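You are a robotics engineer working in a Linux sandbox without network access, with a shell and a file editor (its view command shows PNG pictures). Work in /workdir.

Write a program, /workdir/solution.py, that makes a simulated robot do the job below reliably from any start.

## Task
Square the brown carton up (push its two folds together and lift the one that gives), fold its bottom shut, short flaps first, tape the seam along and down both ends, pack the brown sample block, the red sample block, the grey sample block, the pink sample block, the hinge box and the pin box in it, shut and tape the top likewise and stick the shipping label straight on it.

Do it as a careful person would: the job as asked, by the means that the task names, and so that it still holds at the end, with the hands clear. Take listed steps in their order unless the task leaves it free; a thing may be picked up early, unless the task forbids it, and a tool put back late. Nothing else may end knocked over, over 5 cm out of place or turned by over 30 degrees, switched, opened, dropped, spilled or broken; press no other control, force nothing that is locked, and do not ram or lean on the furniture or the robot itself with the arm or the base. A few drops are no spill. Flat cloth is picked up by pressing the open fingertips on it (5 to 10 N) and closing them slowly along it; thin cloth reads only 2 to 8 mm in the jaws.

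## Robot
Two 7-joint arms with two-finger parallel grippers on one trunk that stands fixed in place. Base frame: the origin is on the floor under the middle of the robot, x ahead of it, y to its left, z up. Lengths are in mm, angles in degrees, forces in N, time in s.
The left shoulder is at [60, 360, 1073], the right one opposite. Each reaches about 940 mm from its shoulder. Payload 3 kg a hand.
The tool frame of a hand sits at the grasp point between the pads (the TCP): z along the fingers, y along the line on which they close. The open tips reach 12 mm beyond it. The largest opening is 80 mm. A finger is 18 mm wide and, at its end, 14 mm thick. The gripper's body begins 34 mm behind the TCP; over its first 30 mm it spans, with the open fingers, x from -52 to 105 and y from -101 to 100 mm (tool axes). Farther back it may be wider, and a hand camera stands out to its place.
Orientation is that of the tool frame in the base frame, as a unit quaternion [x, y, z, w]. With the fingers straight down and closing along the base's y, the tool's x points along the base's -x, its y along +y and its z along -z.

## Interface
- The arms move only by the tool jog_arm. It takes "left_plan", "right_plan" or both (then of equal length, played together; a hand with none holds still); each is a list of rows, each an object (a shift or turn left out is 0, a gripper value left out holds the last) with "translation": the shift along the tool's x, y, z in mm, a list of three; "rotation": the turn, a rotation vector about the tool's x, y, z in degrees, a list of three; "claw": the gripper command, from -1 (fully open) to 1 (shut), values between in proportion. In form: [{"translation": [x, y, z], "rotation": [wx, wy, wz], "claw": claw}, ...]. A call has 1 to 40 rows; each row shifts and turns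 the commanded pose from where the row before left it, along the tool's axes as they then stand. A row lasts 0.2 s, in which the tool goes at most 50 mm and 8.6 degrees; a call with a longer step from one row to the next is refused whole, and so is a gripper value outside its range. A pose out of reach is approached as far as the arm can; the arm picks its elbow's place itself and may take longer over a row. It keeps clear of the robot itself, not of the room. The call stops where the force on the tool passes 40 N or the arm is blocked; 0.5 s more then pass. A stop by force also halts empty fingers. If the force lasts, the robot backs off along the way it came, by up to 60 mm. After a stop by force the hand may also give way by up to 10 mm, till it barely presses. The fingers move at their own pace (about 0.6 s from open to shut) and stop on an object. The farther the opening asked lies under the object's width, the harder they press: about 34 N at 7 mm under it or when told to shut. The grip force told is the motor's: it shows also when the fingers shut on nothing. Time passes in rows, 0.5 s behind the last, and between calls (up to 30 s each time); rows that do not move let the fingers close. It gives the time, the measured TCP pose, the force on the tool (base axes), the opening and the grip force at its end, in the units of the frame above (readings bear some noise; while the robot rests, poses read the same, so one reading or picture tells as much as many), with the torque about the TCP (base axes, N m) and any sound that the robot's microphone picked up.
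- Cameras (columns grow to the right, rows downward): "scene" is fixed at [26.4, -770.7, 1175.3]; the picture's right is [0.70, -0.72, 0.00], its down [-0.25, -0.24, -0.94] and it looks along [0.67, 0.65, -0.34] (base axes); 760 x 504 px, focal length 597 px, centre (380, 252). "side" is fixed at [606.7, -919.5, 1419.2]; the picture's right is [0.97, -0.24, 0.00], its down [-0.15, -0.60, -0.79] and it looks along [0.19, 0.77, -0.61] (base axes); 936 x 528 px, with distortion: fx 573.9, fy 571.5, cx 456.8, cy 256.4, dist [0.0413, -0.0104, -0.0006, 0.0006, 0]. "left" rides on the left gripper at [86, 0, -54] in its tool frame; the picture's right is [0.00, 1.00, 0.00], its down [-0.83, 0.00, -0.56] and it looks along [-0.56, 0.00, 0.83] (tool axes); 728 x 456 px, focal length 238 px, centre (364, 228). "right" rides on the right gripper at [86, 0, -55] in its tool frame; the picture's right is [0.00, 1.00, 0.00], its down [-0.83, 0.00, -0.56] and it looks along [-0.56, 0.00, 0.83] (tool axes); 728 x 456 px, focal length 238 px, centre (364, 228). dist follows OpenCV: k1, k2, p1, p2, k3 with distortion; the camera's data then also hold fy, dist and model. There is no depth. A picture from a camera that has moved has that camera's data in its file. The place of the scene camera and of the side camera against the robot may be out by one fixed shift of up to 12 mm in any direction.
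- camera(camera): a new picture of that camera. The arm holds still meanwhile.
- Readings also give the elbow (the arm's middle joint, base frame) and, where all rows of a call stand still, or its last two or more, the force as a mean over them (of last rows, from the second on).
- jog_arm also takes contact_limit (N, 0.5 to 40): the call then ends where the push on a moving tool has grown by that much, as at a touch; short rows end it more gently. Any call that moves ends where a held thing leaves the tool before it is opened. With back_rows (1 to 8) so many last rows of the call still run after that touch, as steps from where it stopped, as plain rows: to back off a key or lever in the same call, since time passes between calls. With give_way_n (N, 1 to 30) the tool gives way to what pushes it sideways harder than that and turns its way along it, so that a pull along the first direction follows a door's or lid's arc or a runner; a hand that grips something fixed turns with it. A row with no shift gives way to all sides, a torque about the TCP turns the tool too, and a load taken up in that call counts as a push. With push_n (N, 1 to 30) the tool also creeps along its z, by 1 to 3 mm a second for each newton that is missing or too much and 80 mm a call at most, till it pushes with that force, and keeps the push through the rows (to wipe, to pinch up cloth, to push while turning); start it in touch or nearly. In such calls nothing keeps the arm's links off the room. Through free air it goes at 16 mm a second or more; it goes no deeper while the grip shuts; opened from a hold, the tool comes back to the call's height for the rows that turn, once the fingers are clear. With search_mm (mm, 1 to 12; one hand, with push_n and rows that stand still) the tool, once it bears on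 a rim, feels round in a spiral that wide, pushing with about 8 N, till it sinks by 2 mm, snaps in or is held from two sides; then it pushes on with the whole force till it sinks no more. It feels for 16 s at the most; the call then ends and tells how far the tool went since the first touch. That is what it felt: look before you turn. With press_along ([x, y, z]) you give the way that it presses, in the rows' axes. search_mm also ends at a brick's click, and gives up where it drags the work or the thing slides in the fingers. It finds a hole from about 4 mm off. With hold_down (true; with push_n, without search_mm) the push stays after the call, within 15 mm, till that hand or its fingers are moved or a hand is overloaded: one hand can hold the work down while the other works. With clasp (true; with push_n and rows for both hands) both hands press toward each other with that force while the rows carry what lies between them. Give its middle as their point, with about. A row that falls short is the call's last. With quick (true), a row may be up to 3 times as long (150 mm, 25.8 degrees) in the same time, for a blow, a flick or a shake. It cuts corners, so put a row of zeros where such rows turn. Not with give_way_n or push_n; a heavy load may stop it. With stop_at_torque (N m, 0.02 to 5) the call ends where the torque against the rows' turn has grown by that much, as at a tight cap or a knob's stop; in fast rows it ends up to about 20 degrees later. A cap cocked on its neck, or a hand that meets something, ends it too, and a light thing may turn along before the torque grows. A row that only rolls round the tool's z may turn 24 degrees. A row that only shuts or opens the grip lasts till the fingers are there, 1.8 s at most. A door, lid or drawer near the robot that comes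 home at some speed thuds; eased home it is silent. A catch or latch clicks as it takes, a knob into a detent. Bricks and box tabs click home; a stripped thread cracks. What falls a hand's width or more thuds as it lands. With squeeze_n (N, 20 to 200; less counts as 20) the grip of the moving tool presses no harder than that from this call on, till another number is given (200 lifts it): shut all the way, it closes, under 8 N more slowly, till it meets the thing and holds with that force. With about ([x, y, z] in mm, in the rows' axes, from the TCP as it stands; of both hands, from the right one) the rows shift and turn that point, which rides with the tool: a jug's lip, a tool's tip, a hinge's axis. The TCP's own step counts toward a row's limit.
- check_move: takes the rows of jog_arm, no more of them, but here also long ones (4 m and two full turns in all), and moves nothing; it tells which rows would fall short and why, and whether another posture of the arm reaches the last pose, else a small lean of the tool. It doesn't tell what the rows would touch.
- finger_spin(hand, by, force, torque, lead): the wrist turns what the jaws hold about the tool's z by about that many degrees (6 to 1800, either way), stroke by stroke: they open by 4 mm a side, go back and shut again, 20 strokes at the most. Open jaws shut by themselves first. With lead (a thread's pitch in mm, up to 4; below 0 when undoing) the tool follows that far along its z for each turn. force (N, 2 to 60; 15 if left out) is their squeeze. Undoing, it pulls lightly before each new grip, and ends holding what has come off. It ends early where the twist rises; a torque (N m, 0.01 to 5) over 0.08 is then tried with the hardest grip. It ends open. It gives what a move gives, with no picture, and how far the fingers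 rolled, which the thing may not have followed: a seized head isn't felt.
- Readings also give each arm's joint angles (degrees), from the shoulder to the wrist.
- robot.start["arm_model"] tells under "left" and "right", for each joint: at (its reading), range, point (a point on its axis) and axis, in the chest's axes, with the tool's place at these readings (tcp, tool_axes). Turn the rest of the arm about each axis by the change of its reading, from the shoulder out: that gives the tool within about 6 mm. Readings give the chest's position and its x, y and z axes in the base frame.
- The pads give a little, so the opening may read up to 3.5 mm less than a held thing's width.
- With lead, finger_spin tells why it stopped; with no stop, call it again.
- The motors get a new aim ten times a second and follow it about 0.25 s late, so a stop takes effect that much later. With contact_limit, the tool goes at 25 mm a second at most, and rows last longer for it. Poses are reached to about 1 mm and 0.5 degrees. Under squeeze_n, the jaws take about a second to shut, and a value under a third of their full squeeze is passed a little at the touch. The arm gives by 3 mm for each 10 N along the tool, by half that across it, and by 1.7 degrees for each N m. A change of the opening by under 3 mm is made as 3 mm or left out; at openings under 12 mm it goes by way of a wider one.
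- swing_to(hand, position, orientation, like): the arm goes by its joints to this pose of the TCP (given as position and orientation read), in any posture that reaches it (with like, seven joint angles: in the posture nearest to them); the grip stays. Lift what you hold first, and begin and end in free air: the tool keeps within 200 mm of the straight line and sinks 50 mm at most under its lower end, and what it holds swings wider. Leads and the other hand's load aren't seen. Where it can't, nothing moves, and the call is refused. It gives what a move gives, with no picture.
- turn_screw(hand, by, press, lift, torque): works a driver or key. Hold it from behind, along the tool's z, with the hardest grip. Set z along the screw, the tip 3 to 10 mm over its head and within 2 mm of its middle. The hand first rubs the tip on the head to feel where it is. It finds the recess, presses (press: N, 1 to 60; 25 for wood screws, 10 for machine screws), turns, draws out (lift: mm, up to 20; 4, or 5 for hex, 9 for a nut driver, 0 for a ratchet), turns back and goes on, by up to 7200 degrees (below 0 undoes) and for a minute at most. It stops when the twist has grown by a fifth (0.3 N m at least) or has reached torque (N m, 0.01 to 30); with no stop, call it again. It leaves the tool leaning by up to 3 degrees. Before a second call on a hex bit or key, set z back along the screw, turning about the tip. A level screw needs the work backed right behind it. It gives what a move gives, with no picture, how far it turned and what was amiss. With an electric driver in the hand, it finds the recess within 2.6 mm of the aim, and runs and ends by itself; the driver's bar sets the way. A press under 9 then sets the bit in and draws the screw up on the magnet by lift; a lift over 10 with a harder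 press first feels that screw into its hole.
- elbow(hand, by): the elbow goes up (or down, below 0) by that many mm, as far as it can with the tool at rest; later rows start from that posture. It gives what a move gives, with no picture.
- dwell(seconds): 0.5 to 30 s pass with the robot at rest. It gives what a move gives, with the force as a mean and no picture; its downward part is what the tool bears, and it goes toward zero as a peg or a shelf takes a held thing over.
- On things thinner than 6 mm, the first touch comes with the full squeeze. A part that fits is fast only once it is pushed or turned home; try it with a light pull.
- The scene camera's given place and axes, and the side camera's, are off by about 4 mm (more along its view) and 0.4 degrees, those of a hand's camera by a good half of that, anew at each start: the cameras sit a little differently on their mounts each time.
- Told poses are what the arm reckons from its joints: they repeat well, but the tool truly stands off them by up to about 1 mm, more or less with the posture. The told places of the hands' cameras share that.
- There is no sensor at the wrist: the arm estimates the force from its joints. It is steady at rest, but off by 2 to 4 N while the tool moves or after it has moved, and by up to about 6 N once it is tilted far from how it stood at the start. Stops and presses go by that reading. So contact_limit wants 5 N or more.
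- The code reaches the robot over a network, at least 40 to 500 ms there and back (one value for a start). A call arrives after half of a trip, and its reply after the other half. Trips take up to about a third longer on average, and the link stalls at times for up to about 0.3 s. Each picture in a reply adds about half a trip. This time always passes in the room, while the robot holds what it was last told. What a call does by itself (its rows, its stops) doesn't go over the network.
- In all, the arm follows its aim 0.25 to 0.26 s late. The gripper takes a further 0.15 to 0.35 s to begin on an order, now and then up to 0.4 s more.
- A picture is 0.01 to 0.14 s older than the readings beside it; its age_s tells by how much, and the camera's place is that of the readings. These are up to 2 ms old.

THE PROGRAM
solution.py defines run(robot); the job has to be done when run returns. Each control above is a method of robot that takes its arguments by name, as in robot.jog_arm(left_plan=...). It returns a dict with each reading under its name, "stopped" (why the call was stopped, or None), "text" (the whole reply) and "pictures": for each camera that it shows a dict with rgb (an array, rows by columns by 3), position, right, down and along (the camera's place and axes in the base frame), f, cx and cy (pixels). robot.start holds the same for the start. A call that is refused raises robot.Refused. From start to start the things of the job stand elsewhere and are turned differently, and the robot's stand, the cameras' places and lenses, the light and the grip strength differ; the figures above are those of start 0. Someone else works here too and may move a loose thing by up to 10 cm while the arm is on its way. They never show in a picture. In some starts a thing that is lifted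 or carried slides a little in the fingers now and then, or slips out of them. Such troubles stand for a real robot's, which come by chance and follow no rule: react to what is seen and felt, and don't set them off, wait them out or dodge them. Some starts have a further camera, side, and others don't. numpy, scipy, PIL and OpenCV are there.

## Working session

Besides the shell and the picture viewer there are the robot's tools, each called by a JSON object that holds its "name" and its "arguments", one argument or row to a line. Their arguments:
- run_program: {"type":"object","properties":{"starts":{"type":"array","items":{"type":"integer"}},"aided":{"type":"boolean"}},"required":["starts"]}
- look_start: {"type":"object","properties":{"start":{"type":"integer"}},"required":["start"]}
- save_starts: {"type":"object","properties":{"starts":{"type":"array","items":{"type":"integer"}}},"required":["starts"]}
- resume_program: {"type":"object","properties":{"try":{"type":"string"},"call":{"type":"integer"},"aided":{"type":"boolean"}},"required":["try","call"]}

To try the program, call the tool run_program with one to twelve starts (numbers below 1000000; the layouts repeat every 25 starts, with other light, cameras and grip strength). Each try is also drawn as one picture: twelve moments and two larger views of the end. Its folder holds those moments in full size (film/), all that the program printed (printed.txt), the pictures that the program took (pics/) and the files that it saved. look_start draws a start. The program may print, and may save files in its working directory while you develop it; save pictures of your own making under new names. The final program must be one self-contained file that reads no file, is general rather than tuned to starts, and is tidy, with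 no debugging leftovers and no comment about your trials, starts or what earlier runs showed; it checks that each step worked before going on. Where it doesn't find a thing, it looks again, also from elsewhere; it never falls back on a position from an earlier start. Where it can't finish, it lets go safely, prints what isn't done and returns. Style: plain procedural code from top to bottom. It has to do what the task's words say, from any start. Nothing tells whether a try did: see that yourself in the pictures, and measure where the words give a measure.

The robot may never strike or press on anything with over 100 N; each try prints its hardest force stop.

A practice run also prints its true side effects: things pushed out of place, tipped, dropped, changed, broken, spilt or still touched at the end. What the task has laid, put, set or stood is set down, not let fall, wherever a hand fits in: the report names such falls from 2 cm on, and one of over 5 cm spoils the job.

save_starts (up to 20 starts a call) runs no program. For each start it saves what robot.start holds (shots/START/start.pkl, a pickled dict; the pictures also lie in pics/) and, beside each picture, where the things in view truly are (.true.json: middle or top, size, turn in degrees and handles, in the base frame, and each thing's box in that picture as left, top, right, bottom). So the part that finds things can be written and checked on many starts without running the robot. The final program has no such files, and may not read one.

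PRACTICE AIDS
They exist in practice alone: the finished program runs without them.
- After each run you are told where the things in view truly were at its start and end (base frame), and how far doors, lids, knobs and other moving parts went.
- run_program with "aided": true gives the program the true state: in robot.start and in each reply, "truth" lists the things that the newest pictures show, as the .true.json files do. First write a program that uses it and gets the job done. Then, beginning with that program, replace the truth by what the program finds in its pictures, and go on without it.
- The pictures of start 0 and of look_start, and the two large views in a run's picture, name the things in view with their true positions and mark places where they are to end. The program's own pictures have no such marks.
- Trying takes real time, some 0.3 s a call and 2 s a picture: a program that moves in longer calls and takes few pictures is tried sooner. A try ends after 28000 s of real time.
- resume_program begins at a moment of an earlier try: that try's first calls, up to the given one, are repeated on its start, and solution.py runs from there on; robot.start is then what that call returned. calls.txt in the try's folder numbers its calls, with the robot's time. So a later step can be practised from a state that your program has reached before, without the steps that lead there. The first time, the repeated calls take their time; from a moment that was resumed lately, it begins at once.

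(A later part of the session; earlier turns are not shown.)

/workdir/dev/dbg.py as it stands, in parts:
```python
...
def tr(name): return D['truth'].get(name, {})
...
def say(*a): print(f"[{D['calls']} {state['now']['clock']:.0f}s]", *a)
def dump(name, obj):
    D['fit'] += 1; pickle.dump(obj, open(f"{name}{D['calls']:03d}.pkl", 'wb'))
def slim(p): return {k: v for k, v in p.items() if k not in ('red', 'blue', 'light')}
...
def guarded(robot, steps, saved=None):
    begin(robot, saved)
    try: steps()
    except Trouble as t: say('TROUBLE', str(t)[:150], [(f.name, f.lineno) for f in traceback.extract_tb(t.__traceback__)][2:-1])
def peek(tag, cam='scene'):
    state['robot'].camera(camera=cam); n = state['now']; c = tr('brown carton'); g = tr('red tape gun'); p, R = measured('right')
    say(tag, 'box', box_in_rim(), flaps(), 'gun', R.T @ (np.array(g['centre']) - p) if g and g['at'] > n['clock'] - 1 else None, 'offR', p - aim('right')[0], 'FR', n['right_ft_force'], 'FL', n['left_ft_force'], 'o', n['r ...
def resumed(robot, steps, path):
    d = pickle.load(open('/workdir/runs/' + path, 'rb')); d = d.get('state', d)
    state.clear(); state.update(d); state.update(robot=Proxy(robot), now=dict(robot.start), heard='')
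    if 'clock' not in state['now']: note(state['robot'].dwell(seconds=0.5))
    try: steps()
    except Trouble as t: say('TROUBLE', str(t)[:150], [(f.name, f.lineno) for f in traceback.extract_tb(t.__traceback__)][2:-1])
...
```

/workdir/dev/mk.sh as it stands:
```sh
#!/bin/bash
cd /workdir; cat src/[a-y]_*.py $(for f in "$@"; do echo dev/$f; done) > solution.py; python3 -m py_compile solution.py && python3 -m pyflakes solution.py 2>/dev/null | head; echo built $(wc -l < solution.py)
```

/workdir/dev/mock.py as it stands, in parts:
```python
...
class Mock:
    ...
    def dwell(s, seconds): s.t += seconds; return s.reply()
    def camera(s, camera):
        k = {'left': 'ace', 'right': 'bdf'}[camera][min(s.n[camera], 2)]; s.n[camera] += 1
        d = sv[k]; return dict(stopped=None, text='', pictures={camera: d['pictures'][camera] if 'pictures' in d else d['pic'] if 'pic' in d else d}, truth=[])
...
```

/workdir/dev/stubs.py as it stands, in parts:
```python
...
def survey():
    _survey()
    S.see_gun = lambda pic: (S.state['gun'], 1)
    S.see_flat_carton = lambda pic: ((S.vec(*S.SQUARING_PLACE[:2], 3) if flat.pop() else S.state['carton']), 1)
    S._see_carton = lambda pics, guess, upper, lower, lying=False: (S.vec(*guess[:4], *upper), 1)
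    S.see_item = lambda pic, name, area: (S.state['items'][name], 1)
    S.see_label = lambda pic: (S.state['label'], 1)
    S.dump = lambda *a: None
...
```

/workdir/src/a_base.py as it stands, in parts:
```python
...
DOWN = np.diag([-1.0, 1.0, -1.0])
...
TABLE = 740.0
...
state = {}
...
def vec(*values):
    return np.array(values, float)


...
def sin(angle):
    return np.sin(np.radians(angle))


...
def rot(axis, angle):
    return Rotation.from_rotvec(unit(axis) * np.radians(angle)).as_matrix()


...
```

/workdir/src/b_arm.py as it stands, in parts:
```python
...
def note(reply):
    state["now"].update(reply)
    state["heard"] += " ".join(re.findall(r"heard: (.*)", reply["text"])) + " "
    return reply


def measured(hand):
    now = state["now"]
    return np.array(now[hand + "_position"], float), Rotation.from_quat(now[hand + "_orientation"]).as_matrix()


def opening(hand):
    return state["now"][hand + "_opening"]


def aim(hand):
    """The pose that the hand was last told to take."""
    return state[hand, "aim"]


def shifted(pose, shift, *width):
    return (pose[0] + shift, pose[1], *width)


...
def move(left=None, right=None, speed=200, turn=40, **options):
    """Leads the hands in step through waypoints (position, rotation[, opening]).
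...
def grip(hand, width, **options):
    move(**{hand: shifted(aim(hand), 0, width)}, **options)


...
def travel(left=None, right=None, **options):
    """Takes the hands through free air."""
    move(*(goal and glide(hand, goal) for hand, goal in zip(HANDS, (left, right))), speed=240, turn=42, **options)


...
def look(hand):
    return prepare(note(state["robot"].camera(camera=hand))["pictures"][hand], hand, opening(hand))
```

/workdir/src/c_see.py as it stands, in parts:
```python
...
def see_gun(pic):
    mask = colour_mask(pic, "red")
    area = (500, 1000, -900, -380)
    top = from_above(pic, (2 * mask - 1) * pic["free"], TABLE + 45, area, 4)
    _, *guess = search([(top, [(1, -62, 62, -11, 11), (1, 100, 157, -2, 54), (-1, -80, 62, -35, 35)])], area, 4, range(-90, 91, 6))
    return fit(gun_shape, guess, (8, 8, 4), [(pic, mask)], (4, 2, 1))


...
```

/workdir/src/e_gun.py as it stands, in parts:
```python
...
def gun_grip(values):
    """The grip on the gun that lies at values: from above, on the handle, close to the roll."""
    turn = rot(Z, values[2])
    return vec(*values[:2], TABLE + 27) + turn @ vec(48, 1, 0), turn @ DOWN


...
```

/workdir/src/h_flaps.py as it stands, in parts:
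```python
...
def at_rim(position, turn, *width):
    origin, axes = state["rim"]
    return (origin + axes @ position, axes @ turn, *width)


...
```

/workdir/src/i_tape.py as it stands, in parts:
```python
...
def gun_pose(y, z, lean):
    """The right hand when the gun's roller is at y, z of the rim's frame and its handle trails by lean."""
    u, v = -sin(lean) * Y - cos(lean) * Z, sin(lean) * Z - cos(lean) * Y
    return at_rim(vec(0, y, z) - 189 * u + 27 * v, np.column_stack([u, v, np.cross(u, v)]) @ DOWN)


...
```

{"name": "run_program", "arguments": {
  "starts": [2,5,13],
  "aided": true
}}

```text
start 2: the program ran to its end; ended at 23 s after 18 calls; force stops 1, the hardest at 48 N; side effects: sp gun is still touched; picture: runs/046_start2/film.png
truly, at the start (base frame, mm): brown carton middle [735.0, -205.0, 742.0], turned -90.0 degrees; sample block middle [592.0, 147.0, 751.0], turned 164.0 degrees; brown carton inside top [690.0, -205.0, 828.0], turned -90.0 degrees; sample block middle [670.0, -5.0, 751.0], turned -103.0 degrees; sample block middle [708.0, 196.0, 751.0], turned 53.0 degrees; sample block middle [654.0, 75.0, 751.0], turned 2.0 degrees; hinge box middle [773.0, 30.0, 756.0], turned -86.0 degrees; pin box middle [847.0, 160.0, 756.0], turned 83.0 degrees; shipping label middle [865.0, 25.0, 815.0], turned -90.0 degrees; brown carton back bottom flap middle [641.0, -375.0, 752.0], turned to 0.0 degrees (shut 90.0, open 0.0); brown carton right bottom flap middle [645.0, -410.0, 745.0], turned to -0.0 degrees (shut 90.0, open 0.0); brown carton back wall middle [735.0, -375.0, 752.0], turned to 178.0 degrees (shut 90.0, open 0.0); brown carton front bottom flap middle [641.0, -205.0, 742.0], turned to 0.0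 degrees (shut 90.0, open 0.0); brown carton left bottom flap middle [645.0, -170.0, 749.0], turned to 0.0 degrees (shut 90.0, open 0.0); brown carton right wall middle [735.0, -410.0, 745.0], turned to 2.0 degrees (shut 90.0, open 0.0); brown carton left wall middle [735.0, -170.0, 749.0], turned to 2.0 degrees (shut 90.0, open 0.0)
truly, at the end (base frame, mm): brown carton middle [735.0, -205.0, 742.0], turned -90.0 degrees; sample block middle [592.0, 147.0, 751.0], turned 164.0 degrees; brown carton inside top [690.0, -205.0, 828.0], turned -90.0 degrees; sample block middle [670.0, -5.0, 751.0], turned -103.0 degrees; sample block middle [708.0, 196.0, 751.0], turned 53.0 degrees; sample block middle [654.0, 75.0, 751.0], turned 2.0 degrees; hinge box middle [773.0, 30.0, 756.0], turned -86.0 degrees; pin box middle [847.0, 160.0, 756.0], turned 83.0 degrees; shipping label middle [865.0, 25.0, 815.0], turned -90.0 degrees; red tape gun middle [729.0, -735.0, 769.0], turned 4.0 degrees; label feeder middle [891.0, 25.0, 777.0], turned -90.0 degrees; brown carton left bottom flap middle [645.0, -170.0, 749.0], turned to 0.0 degrees (shut 90.0, open 0.0); brown carton left wall middle [735.0, -170.0, 749.0], turned to 2.0 degrees (shut 90.0, open 0.0); brown carton right bottom flap middle [645.0, -410.0, 745.0], turned to -0.0 degrees (shut 90.0, open 0.0); brown carton right wall middle [735.0, -410.0, 745.0], turned to 2.0 degrees (shut 90.0, open 0.0); brown carton front bottom flap middle [641.0, -205.0, 742.0], turned to 0.0 degrees (shut 90.0, open 0.0)
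truly, parts that move: brown carton back bottom flap turns from 90 (shut) to 0 (open) degrees: 0 at the start, 0 to 0 on the way, 0 at the end; brown carton right bottom flap turns from 90 (shut) to 0 (open) degrees: -0 at the start, -0 to -0 on the way, -0 at the end; brown carton back wall turns from 90 (shut) to 0 (open) degrees: 178 at the start, 178 to 178 on the way, 178 at the end; brown carton front bottom flap turns from 90 (shut) to 0 (open) degrees: 0 at the start, 0 to 0 on the way, 0 at the end; brown carton left bottom flap turns from 90 (shut) to 0 (open) degrees: 0 at the start, 0 to 0 on the way, 0 at the end; brown carton right wall turns from 90 (shut) to 0 (open) degrees: 2 at the start, 2 to 2 on the way, 2 at the end; brown carton left wall turns from 90 (shut) to 0 (open) degrees: 2 at the start, 2 to 2 on the way, 2 at the end; brown carton back top flap turns from 90 (shut) to 0 (open) degrees: 0 at the start, 0 to 0 on the way, 0 at the end
[18 23s] TROUBLE stopped in row 4 (right hand): the force on the tool passed its limit at 48 N (the readings are from after the stop); the commanded pose is now the me [('park_gun', 634), ('put_gun', 624)]

start 5: the program ran to its end; ended at 215 s after 100 calls; force stops 0; side effects: sp carton back bottom is still touched; sp carton front bottom is still touched; sp gun is still touched; picture: runs/046_start5/film.png
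truly, at the start (base frame, mm): brown carton middle [737.0, -156.0, 742.0], turned -99.0 degrees; sample block middle [624.0, 94.0, 751.0], turned -86.0 degrees; brown carton inside top [693.0, -149.0, 828.0], turned -99.0 degrees; sample block middle [572.0, 218.0, 751.0], turned 78.0 degrees; sample block middle [877.0, 221.0, 751.0], turned -134.0 degrees; sample block middle [748.0, 270.0, 751.0], turned 76.0 degrees; hinge box middle [737.0, 92.0, 756.0], turned 106.0 degrees; pin box middle [665.0, 251.0, 756.0], turned -68.0 degrees; shipping label middle [907.0, 81.0, 815.0], turned -111.0 degrees; brown carton back bottom flap middle [618.0, -310.0, 752.0], turned to 0.0 degrees (shut 90.0, open 0.0); brown carton front bottom flap middle [644.0, -142.0, 742.0], turned to 0.0 degrees (shut 90.0, open 0.0); brown carton left bottom flap middle [653.0, -108.0, 749.0], turned to 0.0 degrees (shut 90.0, open 0.0); brown carton back wall middle [711.0, -324.0, 752.0], turned to 178.0 degrees (shut 90.0, open 0.0); brown carton right bottom flap middle [617.0, -345.0, 745.0], turned to -0.0 degrees (shut 90.0, open 0.0); brown carton left wall middle [742.0, -121.0, 749.0], turned to 2.0 degrees (shut 90.0, open 0.0); brown carton right wall middle [706.0, -359.0, 745.0], turned to 2.0 degrees (shut 90.0, open 0.0)
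truly, at the end (base frame, mm): brown carton middle [621.0, -329.0, 876.0], turned -40.0 degrees; sample block middle [624.0, 94.0, 751.0], turned -86.0 degrees; brown carton inside top [677.0, -263.0, 921.0], turned -40.0 degrees; sample block middle [572.0, 218.0, 751.0], turned 78.0 degrees; sample block middle [877.0, 221.0, 751.0], turned -134.0 degrees; sample block middle [748.0, 270.0, 751.0], turned 76.0 degrees; hinge box middle [737.0, 92.0, 756.0], turned 106.0 degrees; pin box middle [665.0, 251.0, 756.0], turned -68.0 degrees; shipping label middle [907.0, 81.0, 815.0], turned -111.0 degrees; brown carton left bottom flap middle [618.0, -215.0, 922.0], turned to 91.3 degrees (shut 90.0, open 0.0); brown carton left wall middle [587.0, -186.0, 876.0], turned to 87.7 degrees (shut 90.0, open 0.0); red tape gun middle [732.0, -309.0, 1085.0], turned -42.0 degrees; brown carton front bottom flap middle [649.0, -296.0, 927.0], turned to 90.3 degrees (shut 90.0, open 0.0); brown carton back bottom flap middle [710.0, -233.0, 927.0], turned to 90.3 degrees (shut 90.0, open 0.0); brown carton back wall middle [738.0, -200.0, 876.0], turned to 92.2 degrees (shut 90.0, open 0.0); brown carton left top flap middle [586.0, -186.0, 786.0], turned to -0.3 degrees (shut 90.0, open 0.0)
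truly, parts that move: brown carton back bottom flap turns from 90 (shut) to 0 (open) degrees: 0 at the start, -3 to 90.3 on the way, 90.3 at the end; brown carton front bottom flap turns from 90 (shut) to 0 (open) degrees: 0 at the start, 0 to 90.3 on the way, 90.3 at the end; brown carton left bottom flap turns from 90 (shut) to 0 (open) degrees: 0 at the start, -0.4 to 172 on the way, 91.3 at the end; brown carton back wall turns from 90 (shut) to 0 (open) degrees: 178 at the start, 86.6 to 178 on the way, 92.2 at the end; brown carton right bottom flap turns from 90 (shut) to 0 (open) degrees: -0 at the start, -0.6 to 172 on the way, 91.8 at the end; brown carton left wall turns from 90 (shut) to 0 (open) degrees: 2 at the start, 2 to 93.4 on the way, 87.7 at the end; brown carton right wall turns from 90 (shut) to 0 (open) degrees: 2 at the start, 2 to 93.4 on the way, 87.7 at the end; brown carton right top flap turns from 90 (shut) to 0 (open) degrees: -0 at the start, -0 to 0.6 on the way, 0.6 at the end
[81 172s] == long
[85 180s] held box [-2.9  0.6  1.5] bbf90 bw92 fbf90 lbf91 ltf-0 lw88 rbf92 gun None offR [1.  0.2 0.9] FR [0.9, 1.2, 0.7] FL [-4.8, 1.0, 16.9] o 0.0 []
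[96 204s] -134 box [0. 0. 0.] bbf90 bw92 fbf90 lbf91 ltf-0 lw88 gun [-44.9  18.1  -2.5] offR [ 2.3 -3.3 -0.4] FR [12.6, -5.8, -1.6] FL [-4.0, 0.7, 16.7] o 22.1 ['rip']
[98 212s] edge box [0. 0. 0.] bbf90 bw92 fbf90 lbf91 ltf-0 lw88 gun [-44.2  20.   -2. ] offR [ 2.7 -2.7  0.4] FR [10.8, -6.1, 2.4] FL [-3.5, 0.6, 16.4] o 22.9 ['rip,', 'rip']
[100 215s] mid box [0. 0. 0.] bbf90 bw92 fbf90 lbf91 ltf-0 lw88 gun [-46.1  17.   -1.2] offR [1.7 0.2 3. ] FR [5.7, -2.0, 9.2] FL [-2.3, -0.4, 15.8] o 22.0 ['rip']

start 13: the program ran to its end; ended at 235 s after 106 calls; force stops 0; side effects: sp carton back bottom is still touched; sp carton front bottom is still touched; sp gun is still touched; picture: runs/046_start13/film.png
truly, at the start (base frame, mm): brown carton middle [740.0, -123.0, 742.0], turned -90.0 degrees; sample block middle [619.0, 150.0, 751.0], turned -170.0 degrees; brown carton inside top [695.0, -123.0, 828.0], turned -90.0 degrees; sample block middle [591.0, 262.0, 751.0], turned 110.0 degrees; sample block middle [785.0, 60.0, 751.0], turned 94.0 degrees; sample block middle [670.0, 77.0, 751.0], turned -177.0 degrees; hinge box middle [667.0, 296.0, 756.0], turned 96.0 degrees; pin box middle [731.0, 179.0, 756.0], turned -153.0 degrees; shipping label middle [913.0, 89.0, 815.0], turned -109.0 degrees; brown carton back bottom flap middle [646.0, -293.0, 752.0], turned to 0.0 degrees (shut 90.0, open 0.0); brown carton right bottom flap middle [650.0, -328.0, 745.0], turned to -0.0 degrees (shut 90.0, open 0.0); brown carton back wall middle [740.0, -293.0, 752.0], turned to 178.0 degrees (shut 90.0, open 0.0); brown carton front bottom flap middle [646.0, -123.0, 742.0], turned to 0.0 degrees (shut 90.0, open 0.0); brown carton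 left bottom flap middle [650.0, -88.0, 749.0], turned to 0.0 degrees (shut 90.0, open 0.0); brown carton right wall middle [740.0, -328.0, 745.0], turned to 2.0 degrees (shut 90.0, open 0.0); brown carton left wall middle [740.0, -88.0, 749.0], turned to 2.0 degrees (shut 90.0, open 0.0)
truly, at the end (base frame, mm): brown carton middle [623.0, -335.0, 876.0], turned -40.0 degrees; sample block middle [619.0, 150.0, 751.0], turned -170.0 degrees; brown carton inside top [678.0, -268.0, 921.0], turned -40.0 degrees; sample block middle [591.0, 262.0, 751.0], turned 110.0 degrees; sample block middle [785.0, 60.0, 751.0], turned 94.0 degrees; sample block middle [670.0, 77.0, 751.0], turned -177.0 degrees; hinge box middle [667.0, 296.0, 756.0], turned 96.0 degrees; pin box middle [731.0, 179.0, 756.0], turned -153.0 degrees; shipping label middle [913.0, 89.0, 815.0], turned -109.0 degrees; brown carton left bottom flap middle [619.0, -221.0, 922.0], turned to 91.9 degrees (shut 90.0, open 0.0); brown carton left wall middle [587.0, -192.0, 876.0], turned to 87.7 degrees (shut 90.0, open 0.0); red tape gun middle [738.0, -304.0, 1084.0], turned 35.0 degrees; brown carton front bottom flap middle [650.0, -301.0, 927.0], turned to 90.3 degrees (shut 90.0, open 0.0); brown carton back bottom flap middle [711.0, -238.0, 927.0], turned to 90.3 degrees (shut 90.0, open 0.0); brown carton back wall middle [738.0, -205.0, 876.0], turned to 92.3 degrees (shut 90.0, open 0.0); brown carton left top flap middle [587.0, -192.0, 787.0], turned to -0.1 degrees (shut 90.0, open 0.0)
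truly, parts that move: brown carton back bottom flap turns from 90 (shut) to 0 (open) degrees: 0 at the start, -2.6 to 90.3 on the way, 90.3 at the end; brown carton right bottom flap turns from 90 (shut) to 0 (open) degrees: -0 at the start, -0.5 to 172 on the way, 91.5 at the end; brown carton back wall turns from 90 (shut) to 0 (open) degrees: 178 at the start, 86.5 to 178 on the way, 92.3 at the end; brown carton front bottom flap turns from 90 (shut) to 0 (open) degrees: 0 at the start, 0 to 90.3 on the way, 90.3 at the end; brown carton left bottom flap turns from 90 (shut) to 0 (open) degrees: 0 at the start, -0.1 to 172 on the way, 91.9 at the end; brown carton right wall turns from 90 (shut) to 0 (open) degrees: 2 at the start, 2 to 93.5 on the way, 87.7 at the end; brown carton left wall turns from 90 (shut) to 0 (open) degrees: 2 at the start, 2 to 93.5 on the way, 87.7 at the end; brown carton right top flap turns from 90 (shut) to 0 (open) degrees: -0 at the start, -0 to 0.3 on the way, 0.3 at the end
[81 185s] == long
[85 194s] held box [-2.3  0.7  0.4] bbf90 bw92 fbf90 lbf92 ltf-0 lw88 rbf92 gun None offR [-2.1  0.4 -1.4] FR [0.2, -0.4, -0.9] FL [-0.8, 0.8, 17.4] o 0.0 []
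[96 218s] -134 box [-0.8 -0.6  0. ] bbf90 bw92 fbf90 lbf92 ltf-0 lw88 gun [-43.6  18.6  10.4] offR [-0.3 -1.9  0.8] FR [5.1, -5.1, -5.5] FL [-2.9, 2.1, 17.8] o 22.2 []
[98 220s] -131 box [-0.8 -0.6  0. ] bbf90 bw92 fbf90 lbf92 ltf-0 lw88 gun [-43.6  19.2  10.2] offR [-0.1 -1.4  0.2] FR [5.4, -5.3, -5.8] FL [-3.1, 2.4, 17.8] o 22.6 []
[100 221s] -127 box [-0.8 -0.6  0. ] bbf90 bw92 fbf90 lbf92 ltf-0 lw88 gun [-42.9  21.   10.3] offR [-0.6 -0.7  0.7] FR [4.9, -4.4, -6.2] FL [-3.4, 2.4, 17.7] o 23.3 []
[102 223s] -123 box [-0.8 -0.6  0. ] bbf90 bw92 fbf90 lbf92 ltf-0 lw88 gun [-43.   22.3  10.6] offR [-0.6 -0.9  0.6] FR [4.8, -5.5, -6.3] FL [-3.2, 2.3, 17.8] o 23.9 []
[104 230s] edge box [-0.8 -0.6  0. ] bbf90 bw92 fbf90 lbf92 ltf-0 lw88 gun [-45.9  16.8  10.2] offR [-2.7  2.1 -0.7] FR [1.5, -0.4, -3.1] FL [-2.3, 1.1, 17.0] o 22.0 []
[106 234s] mid box [-0.8 -0.6  0. ] bbf90 bw92 fbf90 lbf92 ltf-0 lw88 gun [-45.7  17.1  11. ] offR [-2.7  0.7  1.4] FR [2.2, -1.4, 3.1] FL [-1.9, 1.0, 17.0] o 22.0 []
```

```bash
cd /workdir; ls runs/046_start5/*.pkl | tail -3; sed -n 9,19p runs/046_start2/trace.txt | cut -c1-170; cat > dev/x1.py <<'EOF'

def tilted(y, z, lean, yaw):
    p, R = gun_pose(y, z, lean); c = at_rim(vec(0, y, z), DOWN)[0]
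    return c + rot(Z, yaw) @ (p - c), rot(Z, yaw) @ R
def steps():
    move(right=[gun_pose(-150, 0, -38), gun_pose(-148, -66, -38)], speed=70); peek('free')
    for yaw in (9, -9, 6, -6, 4, -4, 2, -2, 0):
        move(right=tilted(-148, -66, -38, yaw))
        move(right=[tilted(-134 - 25 * abs(sin(yaw + 0)), -66, -38, yaw)] * 2, speed=25)
        heard = state['heard']; peek(yaw)
        if 'rip' in heard: break
        move(right=tilted(-148, -66, -38, yaw))
def run(robot): resumed(robot, steps, '046_start5/swung093.pkl')
EOF
dev/mk.sh dbg.py x1.py
```

```text
runs/046_start5/carton081.pkl
runs/046_start5/state_long.pkl
runs/046_start5/swung093.pkl
16 20.2 put_gun [678, -758, 799] F[-0.2, -0.1, -0.8] T[0.03, 0.03, -0.17] o0.0 q[-27, 54, -8, 77, 8, 49, -37] stopped in row 3 (right hand): the held thing left the tool;
17 21.0 put_gun [678, -758, 799] F[0.1, 1.4, 2.4] T[0.07, 0.06, -0.18] o0.0 q[-27, 54, -8, 77, 8, 49, -37]  
18 22.6 put_gun [685, -764, 799] F[-0.2, -0.5, 2.8] T[0.18, -0.03, -0.02] o0.0 q[-27, 55, -8, 76, 8, 49, -37] stopped in row 4 (right hand): the force on the tool passed 
built 948
```

{"name": "resume_program", "arguments": {
  "try": "046_start5",
  "call": 93,
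  "aided": true
}}

```text
start 5: the program ran to its end; ended at 236 s after 38 calls; force stops 0; side effects: sp carton back bottom is still touched; sp carton front bottom is still touched; sp gun is still touched; picture: runs/047_start5/film.png
truly, at the start (base frame, mm): brown carton middle [737.0, -156.0, 742.0], turned -99.0 degrees; sample block middle [624.0, 94.0, 751.0], turned -86.0 degrees; brown carton inside top [693.0, -149.0, 828.0], turned -99.0 degrees; sample block middle [572.0, 218.0, 751.0], turned 78.0 degrees; sample block middle [877.0, 221.0, 751.0], turned -134.0 degrees; sample block middle [748.0, 270.0, 751.0], turned 76.0 degrees; hinge box middle [737.0, 92.0, 756.0], turned 106.0 degrees; pin box middle [665.0, 251.0, 756.0], turned -68.0 degrees; shipping label middle [907.0, 81.0, 815.0], turned -111.0 degrees; brown carton back bottom flap middle [618.0, -310.0, 752.0], turned to 0.0 degrees (shut 90.0, open 0.0); brown carton front bottom flap middle [644.0, -142.0, 742.0], turned to 0.0 degrees (shut 90.0, open 0.0); brown carton left bottom flap middle [653.0, -108.0, 749.0], turned to 0.0 degrees (shut 90.0, open 0.0); brown carton back wall middle [711.0, -324.0, 752.0], turned to 178.0 degrees (shut 90.0, open 0.0); brown carton right bottom flap middle [617.0, -345.0, 745.0], turned to -0.0 degrees (shut 90.0, open 0.0); brown carton left wall middle [742.0, -121.0, 749.0], turned to 2.0 degrees (shut 90.0, open 0.0); brown carton right wall middle [706.0, -359.0, 745.0], turned to 2.0 degrees (shut 90.0, open 0.0)
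truly, at the end (base frame, mm): brown carton middle [621.0, -329.0, 876.0], turned -40.0 degrees; sample block middle [624.0, 94.0, 751.0], turned -86.0 degrees; brown carton inside top [677.0, -263.0, 921.0], turned -40.0 degrees; sample block middle [572.0, 218.0, 751.0], turned 78.0 degrees; sample block middle [877.0, 221.0, 751.0], turned -134.0 degrees; sample block middle [748.0, 270.0, 751.0], turned 76.0 degrees; hinge box middle [737.0, 92.0, 756.0], turned 106.0 degrees; pin box middle [665.0, 251.0, 756.0], turned -68.0 degrees; shipping label middle [907.0, 81.0, 815.0], turned -111.0 degrees; brown carton left bottom flap middle [619.0, -215.0, 922.0], turned to 91.3 degrees (shut 90.0, open 0.0); brown carton left wall middle [587.0, -186.0, 876.0], turned to 87.7 degrees (shut 90.0, open 0.0); red tape gun middle [884.0, -439.0, 948.0], turned 141.0 degrees; brown carton front bottom flap middle [649.0, -296.0, 927.0], turned to 90.3 degrees (shut 90.0, open 0.0); brown carton back bottom flap middle [710.0, -234.0, 927.0], turned to 90.3 degrees (shut 90.0, open 0.0); brown carton back wall middle [738.0, -201.0, 876.0], turned to 92.3 degrees (shut 90.0, open 0.0); brown carton left top flap middle [587.0, -186.0, 787.0], turned to -0.3 degrees (shut 90.0, open 0.0)
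truly, parts that move: brown carton back bottom flap turns from 90 (shut) to 0 (open) degrees: 0 at the start, -3 to 90.3 on the way, 90.3 at the end; brown carton front bottom flap turns from 90 (shut) to 0 (open) degrees: 0 at the start, 0 to 90.3 on the way, 90.3 at the end; brown carton left bottom flap turns from 90 (shut) to 0 (open) degrees: 0 at the start, -0.4 to 172 on the way, 91.3 at the end; brown carton back wall turns from 90 (shut) to 0 (open) degrees: 178 at the start, 86.6 to 178 on the way, 92.3 at the end; brown carton right bottom flap turns from 90 (shut) to 0 (open) degrees: -0 at the start, -0.6 to 172 on the way, 91.8 at the end; brown carton left wall turns from 90 (shut) to 0 (open) degrees: 2 at the start, 2 to 93.4 on the way, 87.7 at the end; brown carton right wall turns from 90 (shut) to 0 (open) degrees: 2 at the start, 2 to 93.4 on the way, 87.7 at the end; brown carton right top flap turns from 90 (shut) to 0 (open) degrees: -0 at the start, -0 to 0.6 on the way, 0.6 at the end
[2 203s] free box [0. 0. 0.] bbf90 bw92 fbf90 lbf91 ltf-0 lw88 gun [-45.   17.7  -2.4] offR [ 0.5  0.1 -0.9] FR [6.4, -0.6, -1.9] FL [-4.1, 0.1, 16.6] o 22.0 []
[5 206s] 9 box [0. 0. 0.] bbf90 bw92 fbf90 lbf91 ltf-0 lw88 gun [-45.3  17.4  -1.8] offR [ 1.9 -2.9 -0.6] FR [10.2, -4.2, -3.8] FL [-3.8, 0.3, 16.8] o 22.0 []
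[9 210s] -9 box [0. 0. 0.] bbf90 bw92 fbf90 lbf91 ltf-0 lw88 gun [-44.9  17.2  -1.9] offR [ 2.2 -2.5 -0. ] FR [9.8, -5.0, -1.8] FL [-3.9, 0.2, 16.5] o 22.0 []
[13 215s] 6 box [0. 0. 0.] bbf90 bw92 fbf90 lbf91 ltf-0 lw88 gun [-45.3  18.   -1.3] offR [ 1.9 -3.3  0.8] FR [11.4, -5.2, -2.9] FL [-2.2, -0.6, 15.5] o 22.0 []
[17 218s] -6 box [0. 0. 0.] bbf90 bw92 fbf90 lbf91 ltf-0 lw88 gun [-45.   17.2  -1.8] offR [ 1.4 -3.6  0.1] FR [10.3, -4.6, -2.0] FL [-2.1, -1.1, 15.0] o 22.0 []
[21 222s] 4 box [0. 0. 0.] bbf90 bw92 fbf90 lbf91 ltf-0 lw88 gun [-45.2  17.9  -2.1] offR [ 2.3 -3.8  0.7] FR [10.6, -4.0, -2.4] FL [-2.3, -0.4, 15.1] o 22.0 []
[25 225s] -4 box [0. 0. 0.] bbf90 bw92 fbf90 lbf91 ltf-0 lw88 gun [-45.4  17.5  -1.8] offR [ 1.9 -3.2  0.6] FR [10.7, -6.5, -2.5] FL [-2.1, 0.2, 15.8] o 22.0 []
[29 229s] 2 box [0. 0. 0.] bbf90 bw92 fbf90 lbf91 ltf-0 lw88 gun [-44.7  18.5  -1.9] offR [ 1.9 -3.6  1.7] FR [11.5, -5.1, -2.0] FL [-2.6, 0.2, 16.7] o 22.1 []
[33 232s] -2 box [0. 0. 0.] bbf90 bw92 fbf90 lbf91 ltf-0 lw88 gun [-45.2  18.1  -2. ] offR [ 2.3 -3.3  0.8] FR [9.1, -4.8, -2.6] FL [-2.1, -0.1, 16.2] o 22.1 []
[37 235s] 0 box [0. 0. 0.] bbf90 bw92 fbf90 lbf91 ltf-0 lw88 gun [-45.4  18.1  -1.3] offR [ 1.6 -4.5 -0. ] FR [11.3, -5.5, -2.8] FL [-2.7, 0.7, 16.4] o 22.1 []
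```

```bash
cd /workdir && cat > dev/x1.py <<'EOF'

def pk(tag):
    n = state['now']; say(tag, np.array(n['right_ft_force']), n['right_opening'], state['heard'].split()); h = state['heard']; state['heard'] = ''; return 'rip' in h
def steps():
    move(right=[gun_pose(-150, 0, -38), gun_pose(-148, -66, -38)], speed=70)
    for z in (-66, -62, -58, -55, -50, -40):
        move(right=gun_pose(-148, z, -38)); pk('free')
        for s in (-134, -130):
            move(right=[gun_pose(s, z, -38)] * 2, speed=25)
            if pk((z, s)): return
        move(right=gun_pose(-148, z, -38))
def run(robot): resumed(robot, steps, '046_start5/swung093.pkl')
EOF
dev/mk.sh dbg.py x1.py; sed -n 93,96p runs/046_start5/trace.txt | cut -c1-200
```

```text
built 947
```

{"name": "resume_program", "arguments": {
  "try": "046_start5",
  "call": 93
}}

```text
start 5: the program ran to its end; ended at 218 s after 15 calls; force stops 0; side effects: sp carton back bottom is still touched; sp carton front bottom is still touched; sp gun is still touched; picture: runs/048_start5/film.png
truly, at the start (base frame, mm): brown carton middle [737.0, -156.0, 742.0], turned -99.0 degrees; sample block middle [624.0, 94.0, 751.0], turned -86.0 degrees; brown carton inside top [693.0, -149.0, 828.0], turned -99.0 degrees; sample block middle [572.0, 218.0, 751.0], turned 78.0 degrees; sample block middle [877.0, 221.0, 751.0], turned -134.0 degrees; sample block middle [748.0, 270.0, 751.0], turned 76.0 degrees; hinge box middle [737.0, 92.0, 756.0], turned 106.0 degrees; pin box middle [665.0, 251.0, 756.0], turned -68.0 degrees; shipping label middle [907.0, 81.0, 815.0], turned -111.0 degrees; brown carton back bottom flap middle [618.0, -310.0, 752.0], turned to 0.0 degrees (shut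 90.0, open 0.0); brown carton front bottom flap middle [644.0, -142.0, 742.0], turned to 0.0 degrees (shut 90.0, open 0.0); brown carton left bottom flap middle [653.0, -108.0, 749.0], turned to 0.0 degrees (shut 90.0, open 0.0); brown carton back wall middle [711.0, -324.0, 752.0], turned to 178.0 degrees (shut 90.0, open 0.0); brown carton right bottom flap middle [617.0, -345.0, 745.0], turned to -0.0 degrees (shut 90.0, open 0.0); brown carton left wall middle [742.0, -121.0, 749.0], turned to 2.0 degrees (shut 90.0, open 0.0); brown carton right wall middle [706.0, -359.0, 745.0], turned to 2.0 degrees (shut 90.0, open 0.0)
truly, at the end (base frame, mm): brown carton middle [621.0, -329.0, 876.0], turned -40.0 degrees; sample block middle [624.0, 94.0, 751.0], turned -86.0 degrees; brown carton inside top [677.0, -263.0, 921.0], turned -40.0 degrees; sample block middle [572.0, 218.0, 751.0], turned 78.0 degrees; sample block middle [877.0, 221.0, 751.0], turned -134.0 degrees; sample block middle [748.0, 270.0, 751.0], turned 76.0 degrees; hinge box middle [737.0, 92.0, 756.0], turned 106.0 degrees; pin box middle [665.0, 251.0, 756.0], turned -68.0 degrees; shipping label middle [907.0, 81.0, 815.0], turned -111.0 degrees; brown carton left bottom flap middle [618.0, -215.0, 922.0], turned to 91.3 degrees (shut 90.0, open 0.0); brown carton left wall middle [587.0, -186.0, 876.0], turned to 87.7 degrees (shut 90.0, open 0.0); red tape gun middle [876.0, -434.0, 958.0], turned 140.0 degrees; brown carton front bottom flap middle [649.0, -296.0, 927.0], turned to 90.3 degrees (shut 90.0, open 0.0); brown carton back bottom flap middle [710.0, -233.0, 927.0], turned to 90.3 degrees (shut 90.0, open 0.0); brown carton back wall middle [738.0, -200.0, 876.0], turned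 to 92.3 degrees (shut 90.0, open 0.0); brown carton left top flap middle [586.0, -186.0, 787.0], turned to -0.3 degrees (shut 90.0, open 0.0)
truly, parts that move: brown carton back bottom flap turns from 90 (shut) to 0 (open) degrees: 0 at the start, 0 to 90.3 on the way, 90.3 at the end; brown carton front bottom flap turns from 90 (shut) to 0 (open) degrees: 0 at the start, 0 to 90.3 on the way, 90.3 at the end; brown carton left bottom flap turns from 90 (shut) to 0 (open) degrees: 0 at the start, 0 to 91.3 on the way, 91.3 at the end; brown carton back wall turns from 90 (shut) to 0 (open) degrees: 178 at the start, 92.3 to 178 on the way, 92.3 at the end; brown carton right bottom flap turns from 90 (shut) to 0 (open) degrees: -0 at the start, -0 to -0 on the way, -0 at the end; brown carton left wall turns from 90 (shut) to 0 (open) degrees: 2 at the start, 2 to 87.7 on the way, 87.7 at the end; brown carton right wall turns from 90 (shut) to 0 (open) degrees: 2 at the start, 2 to 2 on the way, 2 at the end; brown carton left top flap turns from 90 (shut) to 0 (open) degrees: -0.3 at the start, -0.3 to -0.3 on the way, -0.3 at the end
[2 204s] free [ 6.2 -0.7 -2. ] 22.0 []
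[3 205s] (-66, -134) [12.7 -6.1 -2.6] 22.1 []
[4 206s] (-66, -130) [12.3 -6.2 -0.9] 22.4 []
[6 208s] free [ 4.1 -0.3 -3. ] 22.0 []
[7 209s] (-62, -134) [10.7 -6.3 -1.4] 22.1 []
[8 210s] (-62, -130) [12.3 -6.3 -1.4] 22.4 []
[10 212s] free [ 4.5 -1.2 -3.2] 22.0 []
[11 213s] (-58, -134) [10.8 -5.6 -2.3] 22.2 []
[12 214s] (-58, -130) [10.8 -5.6 -2.7] 22.5 []
[14 216s] free [ 5.5 -0.5 -2.7] 22.0 []
[15 218s] (-55, -134) [11.7 -5.2 -2.1] 22.2 ['rip']
```

```bash
cd /workdir; cat > dev/x1.py <<'EOF'

def inhand():
    state['robot'].camera(camera='right'); state['robot'].camera(camera='scene'); g = tr('red tape gun'); p, R = measured('right')
    return f"t{g['tilt']} {R.T @ (np.array(g['centre']) - p)} o{opening('right')} g{state['now']['right_grip_force']}"
def steps():
    survey()
    for u, z, pitch in ((48, 27, 0), (62, 27, 0), (62, 32, 0), (62, 36, 0), (62, 30, 8), (62, 30, 14)):
        travel(right=shifted(gun_grip(state["gun"]), vec(-30, 0, 150), 50))
        v, q = see_gun(look('right')); state['gun'] = v; turn = rot(Z, v[2])
        hold = (vec(*v[:2], TABLE + z) + turn @ vec(u, 1, 0), turn @ rot(Y, -pitch) @ DOWN, 36)
        move(right=[shifted(hold, 70 * Z, 36), shifted(hold, 35 * Z)])
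        hit = move(right=hold, contact_limit=10)
        if hit: say(u, z, pitch, 'hit at', measured('right')[0][2]); hold = aim('right')
        grip("right", 0, squeeze_n=200); a = inhand()
        move(right=shifted(hold, 40 * Z), speed=40); b = inhand()
        note(state['robot'].dwell(seconds=4)); c = inhand(); dump('held', dict(pic=slim(look('right')), truth=tr('red tape gun'), pose=measured('right')))
        say(u, z, pitch, a, '|', b, '|', c)
        if opening('right') < 10: move(right=shifted(hold, 120 * Z, 50)); continue
        move(right=shifted(hold, 1 * Z), speed=40); grip('right', 40); move(right=shifted(hold, 120 * Z))
def run(robot): guarded(robot, steps)
EOF
dev/mk.sh dbg.py x1.py
```

```text
built 955
```

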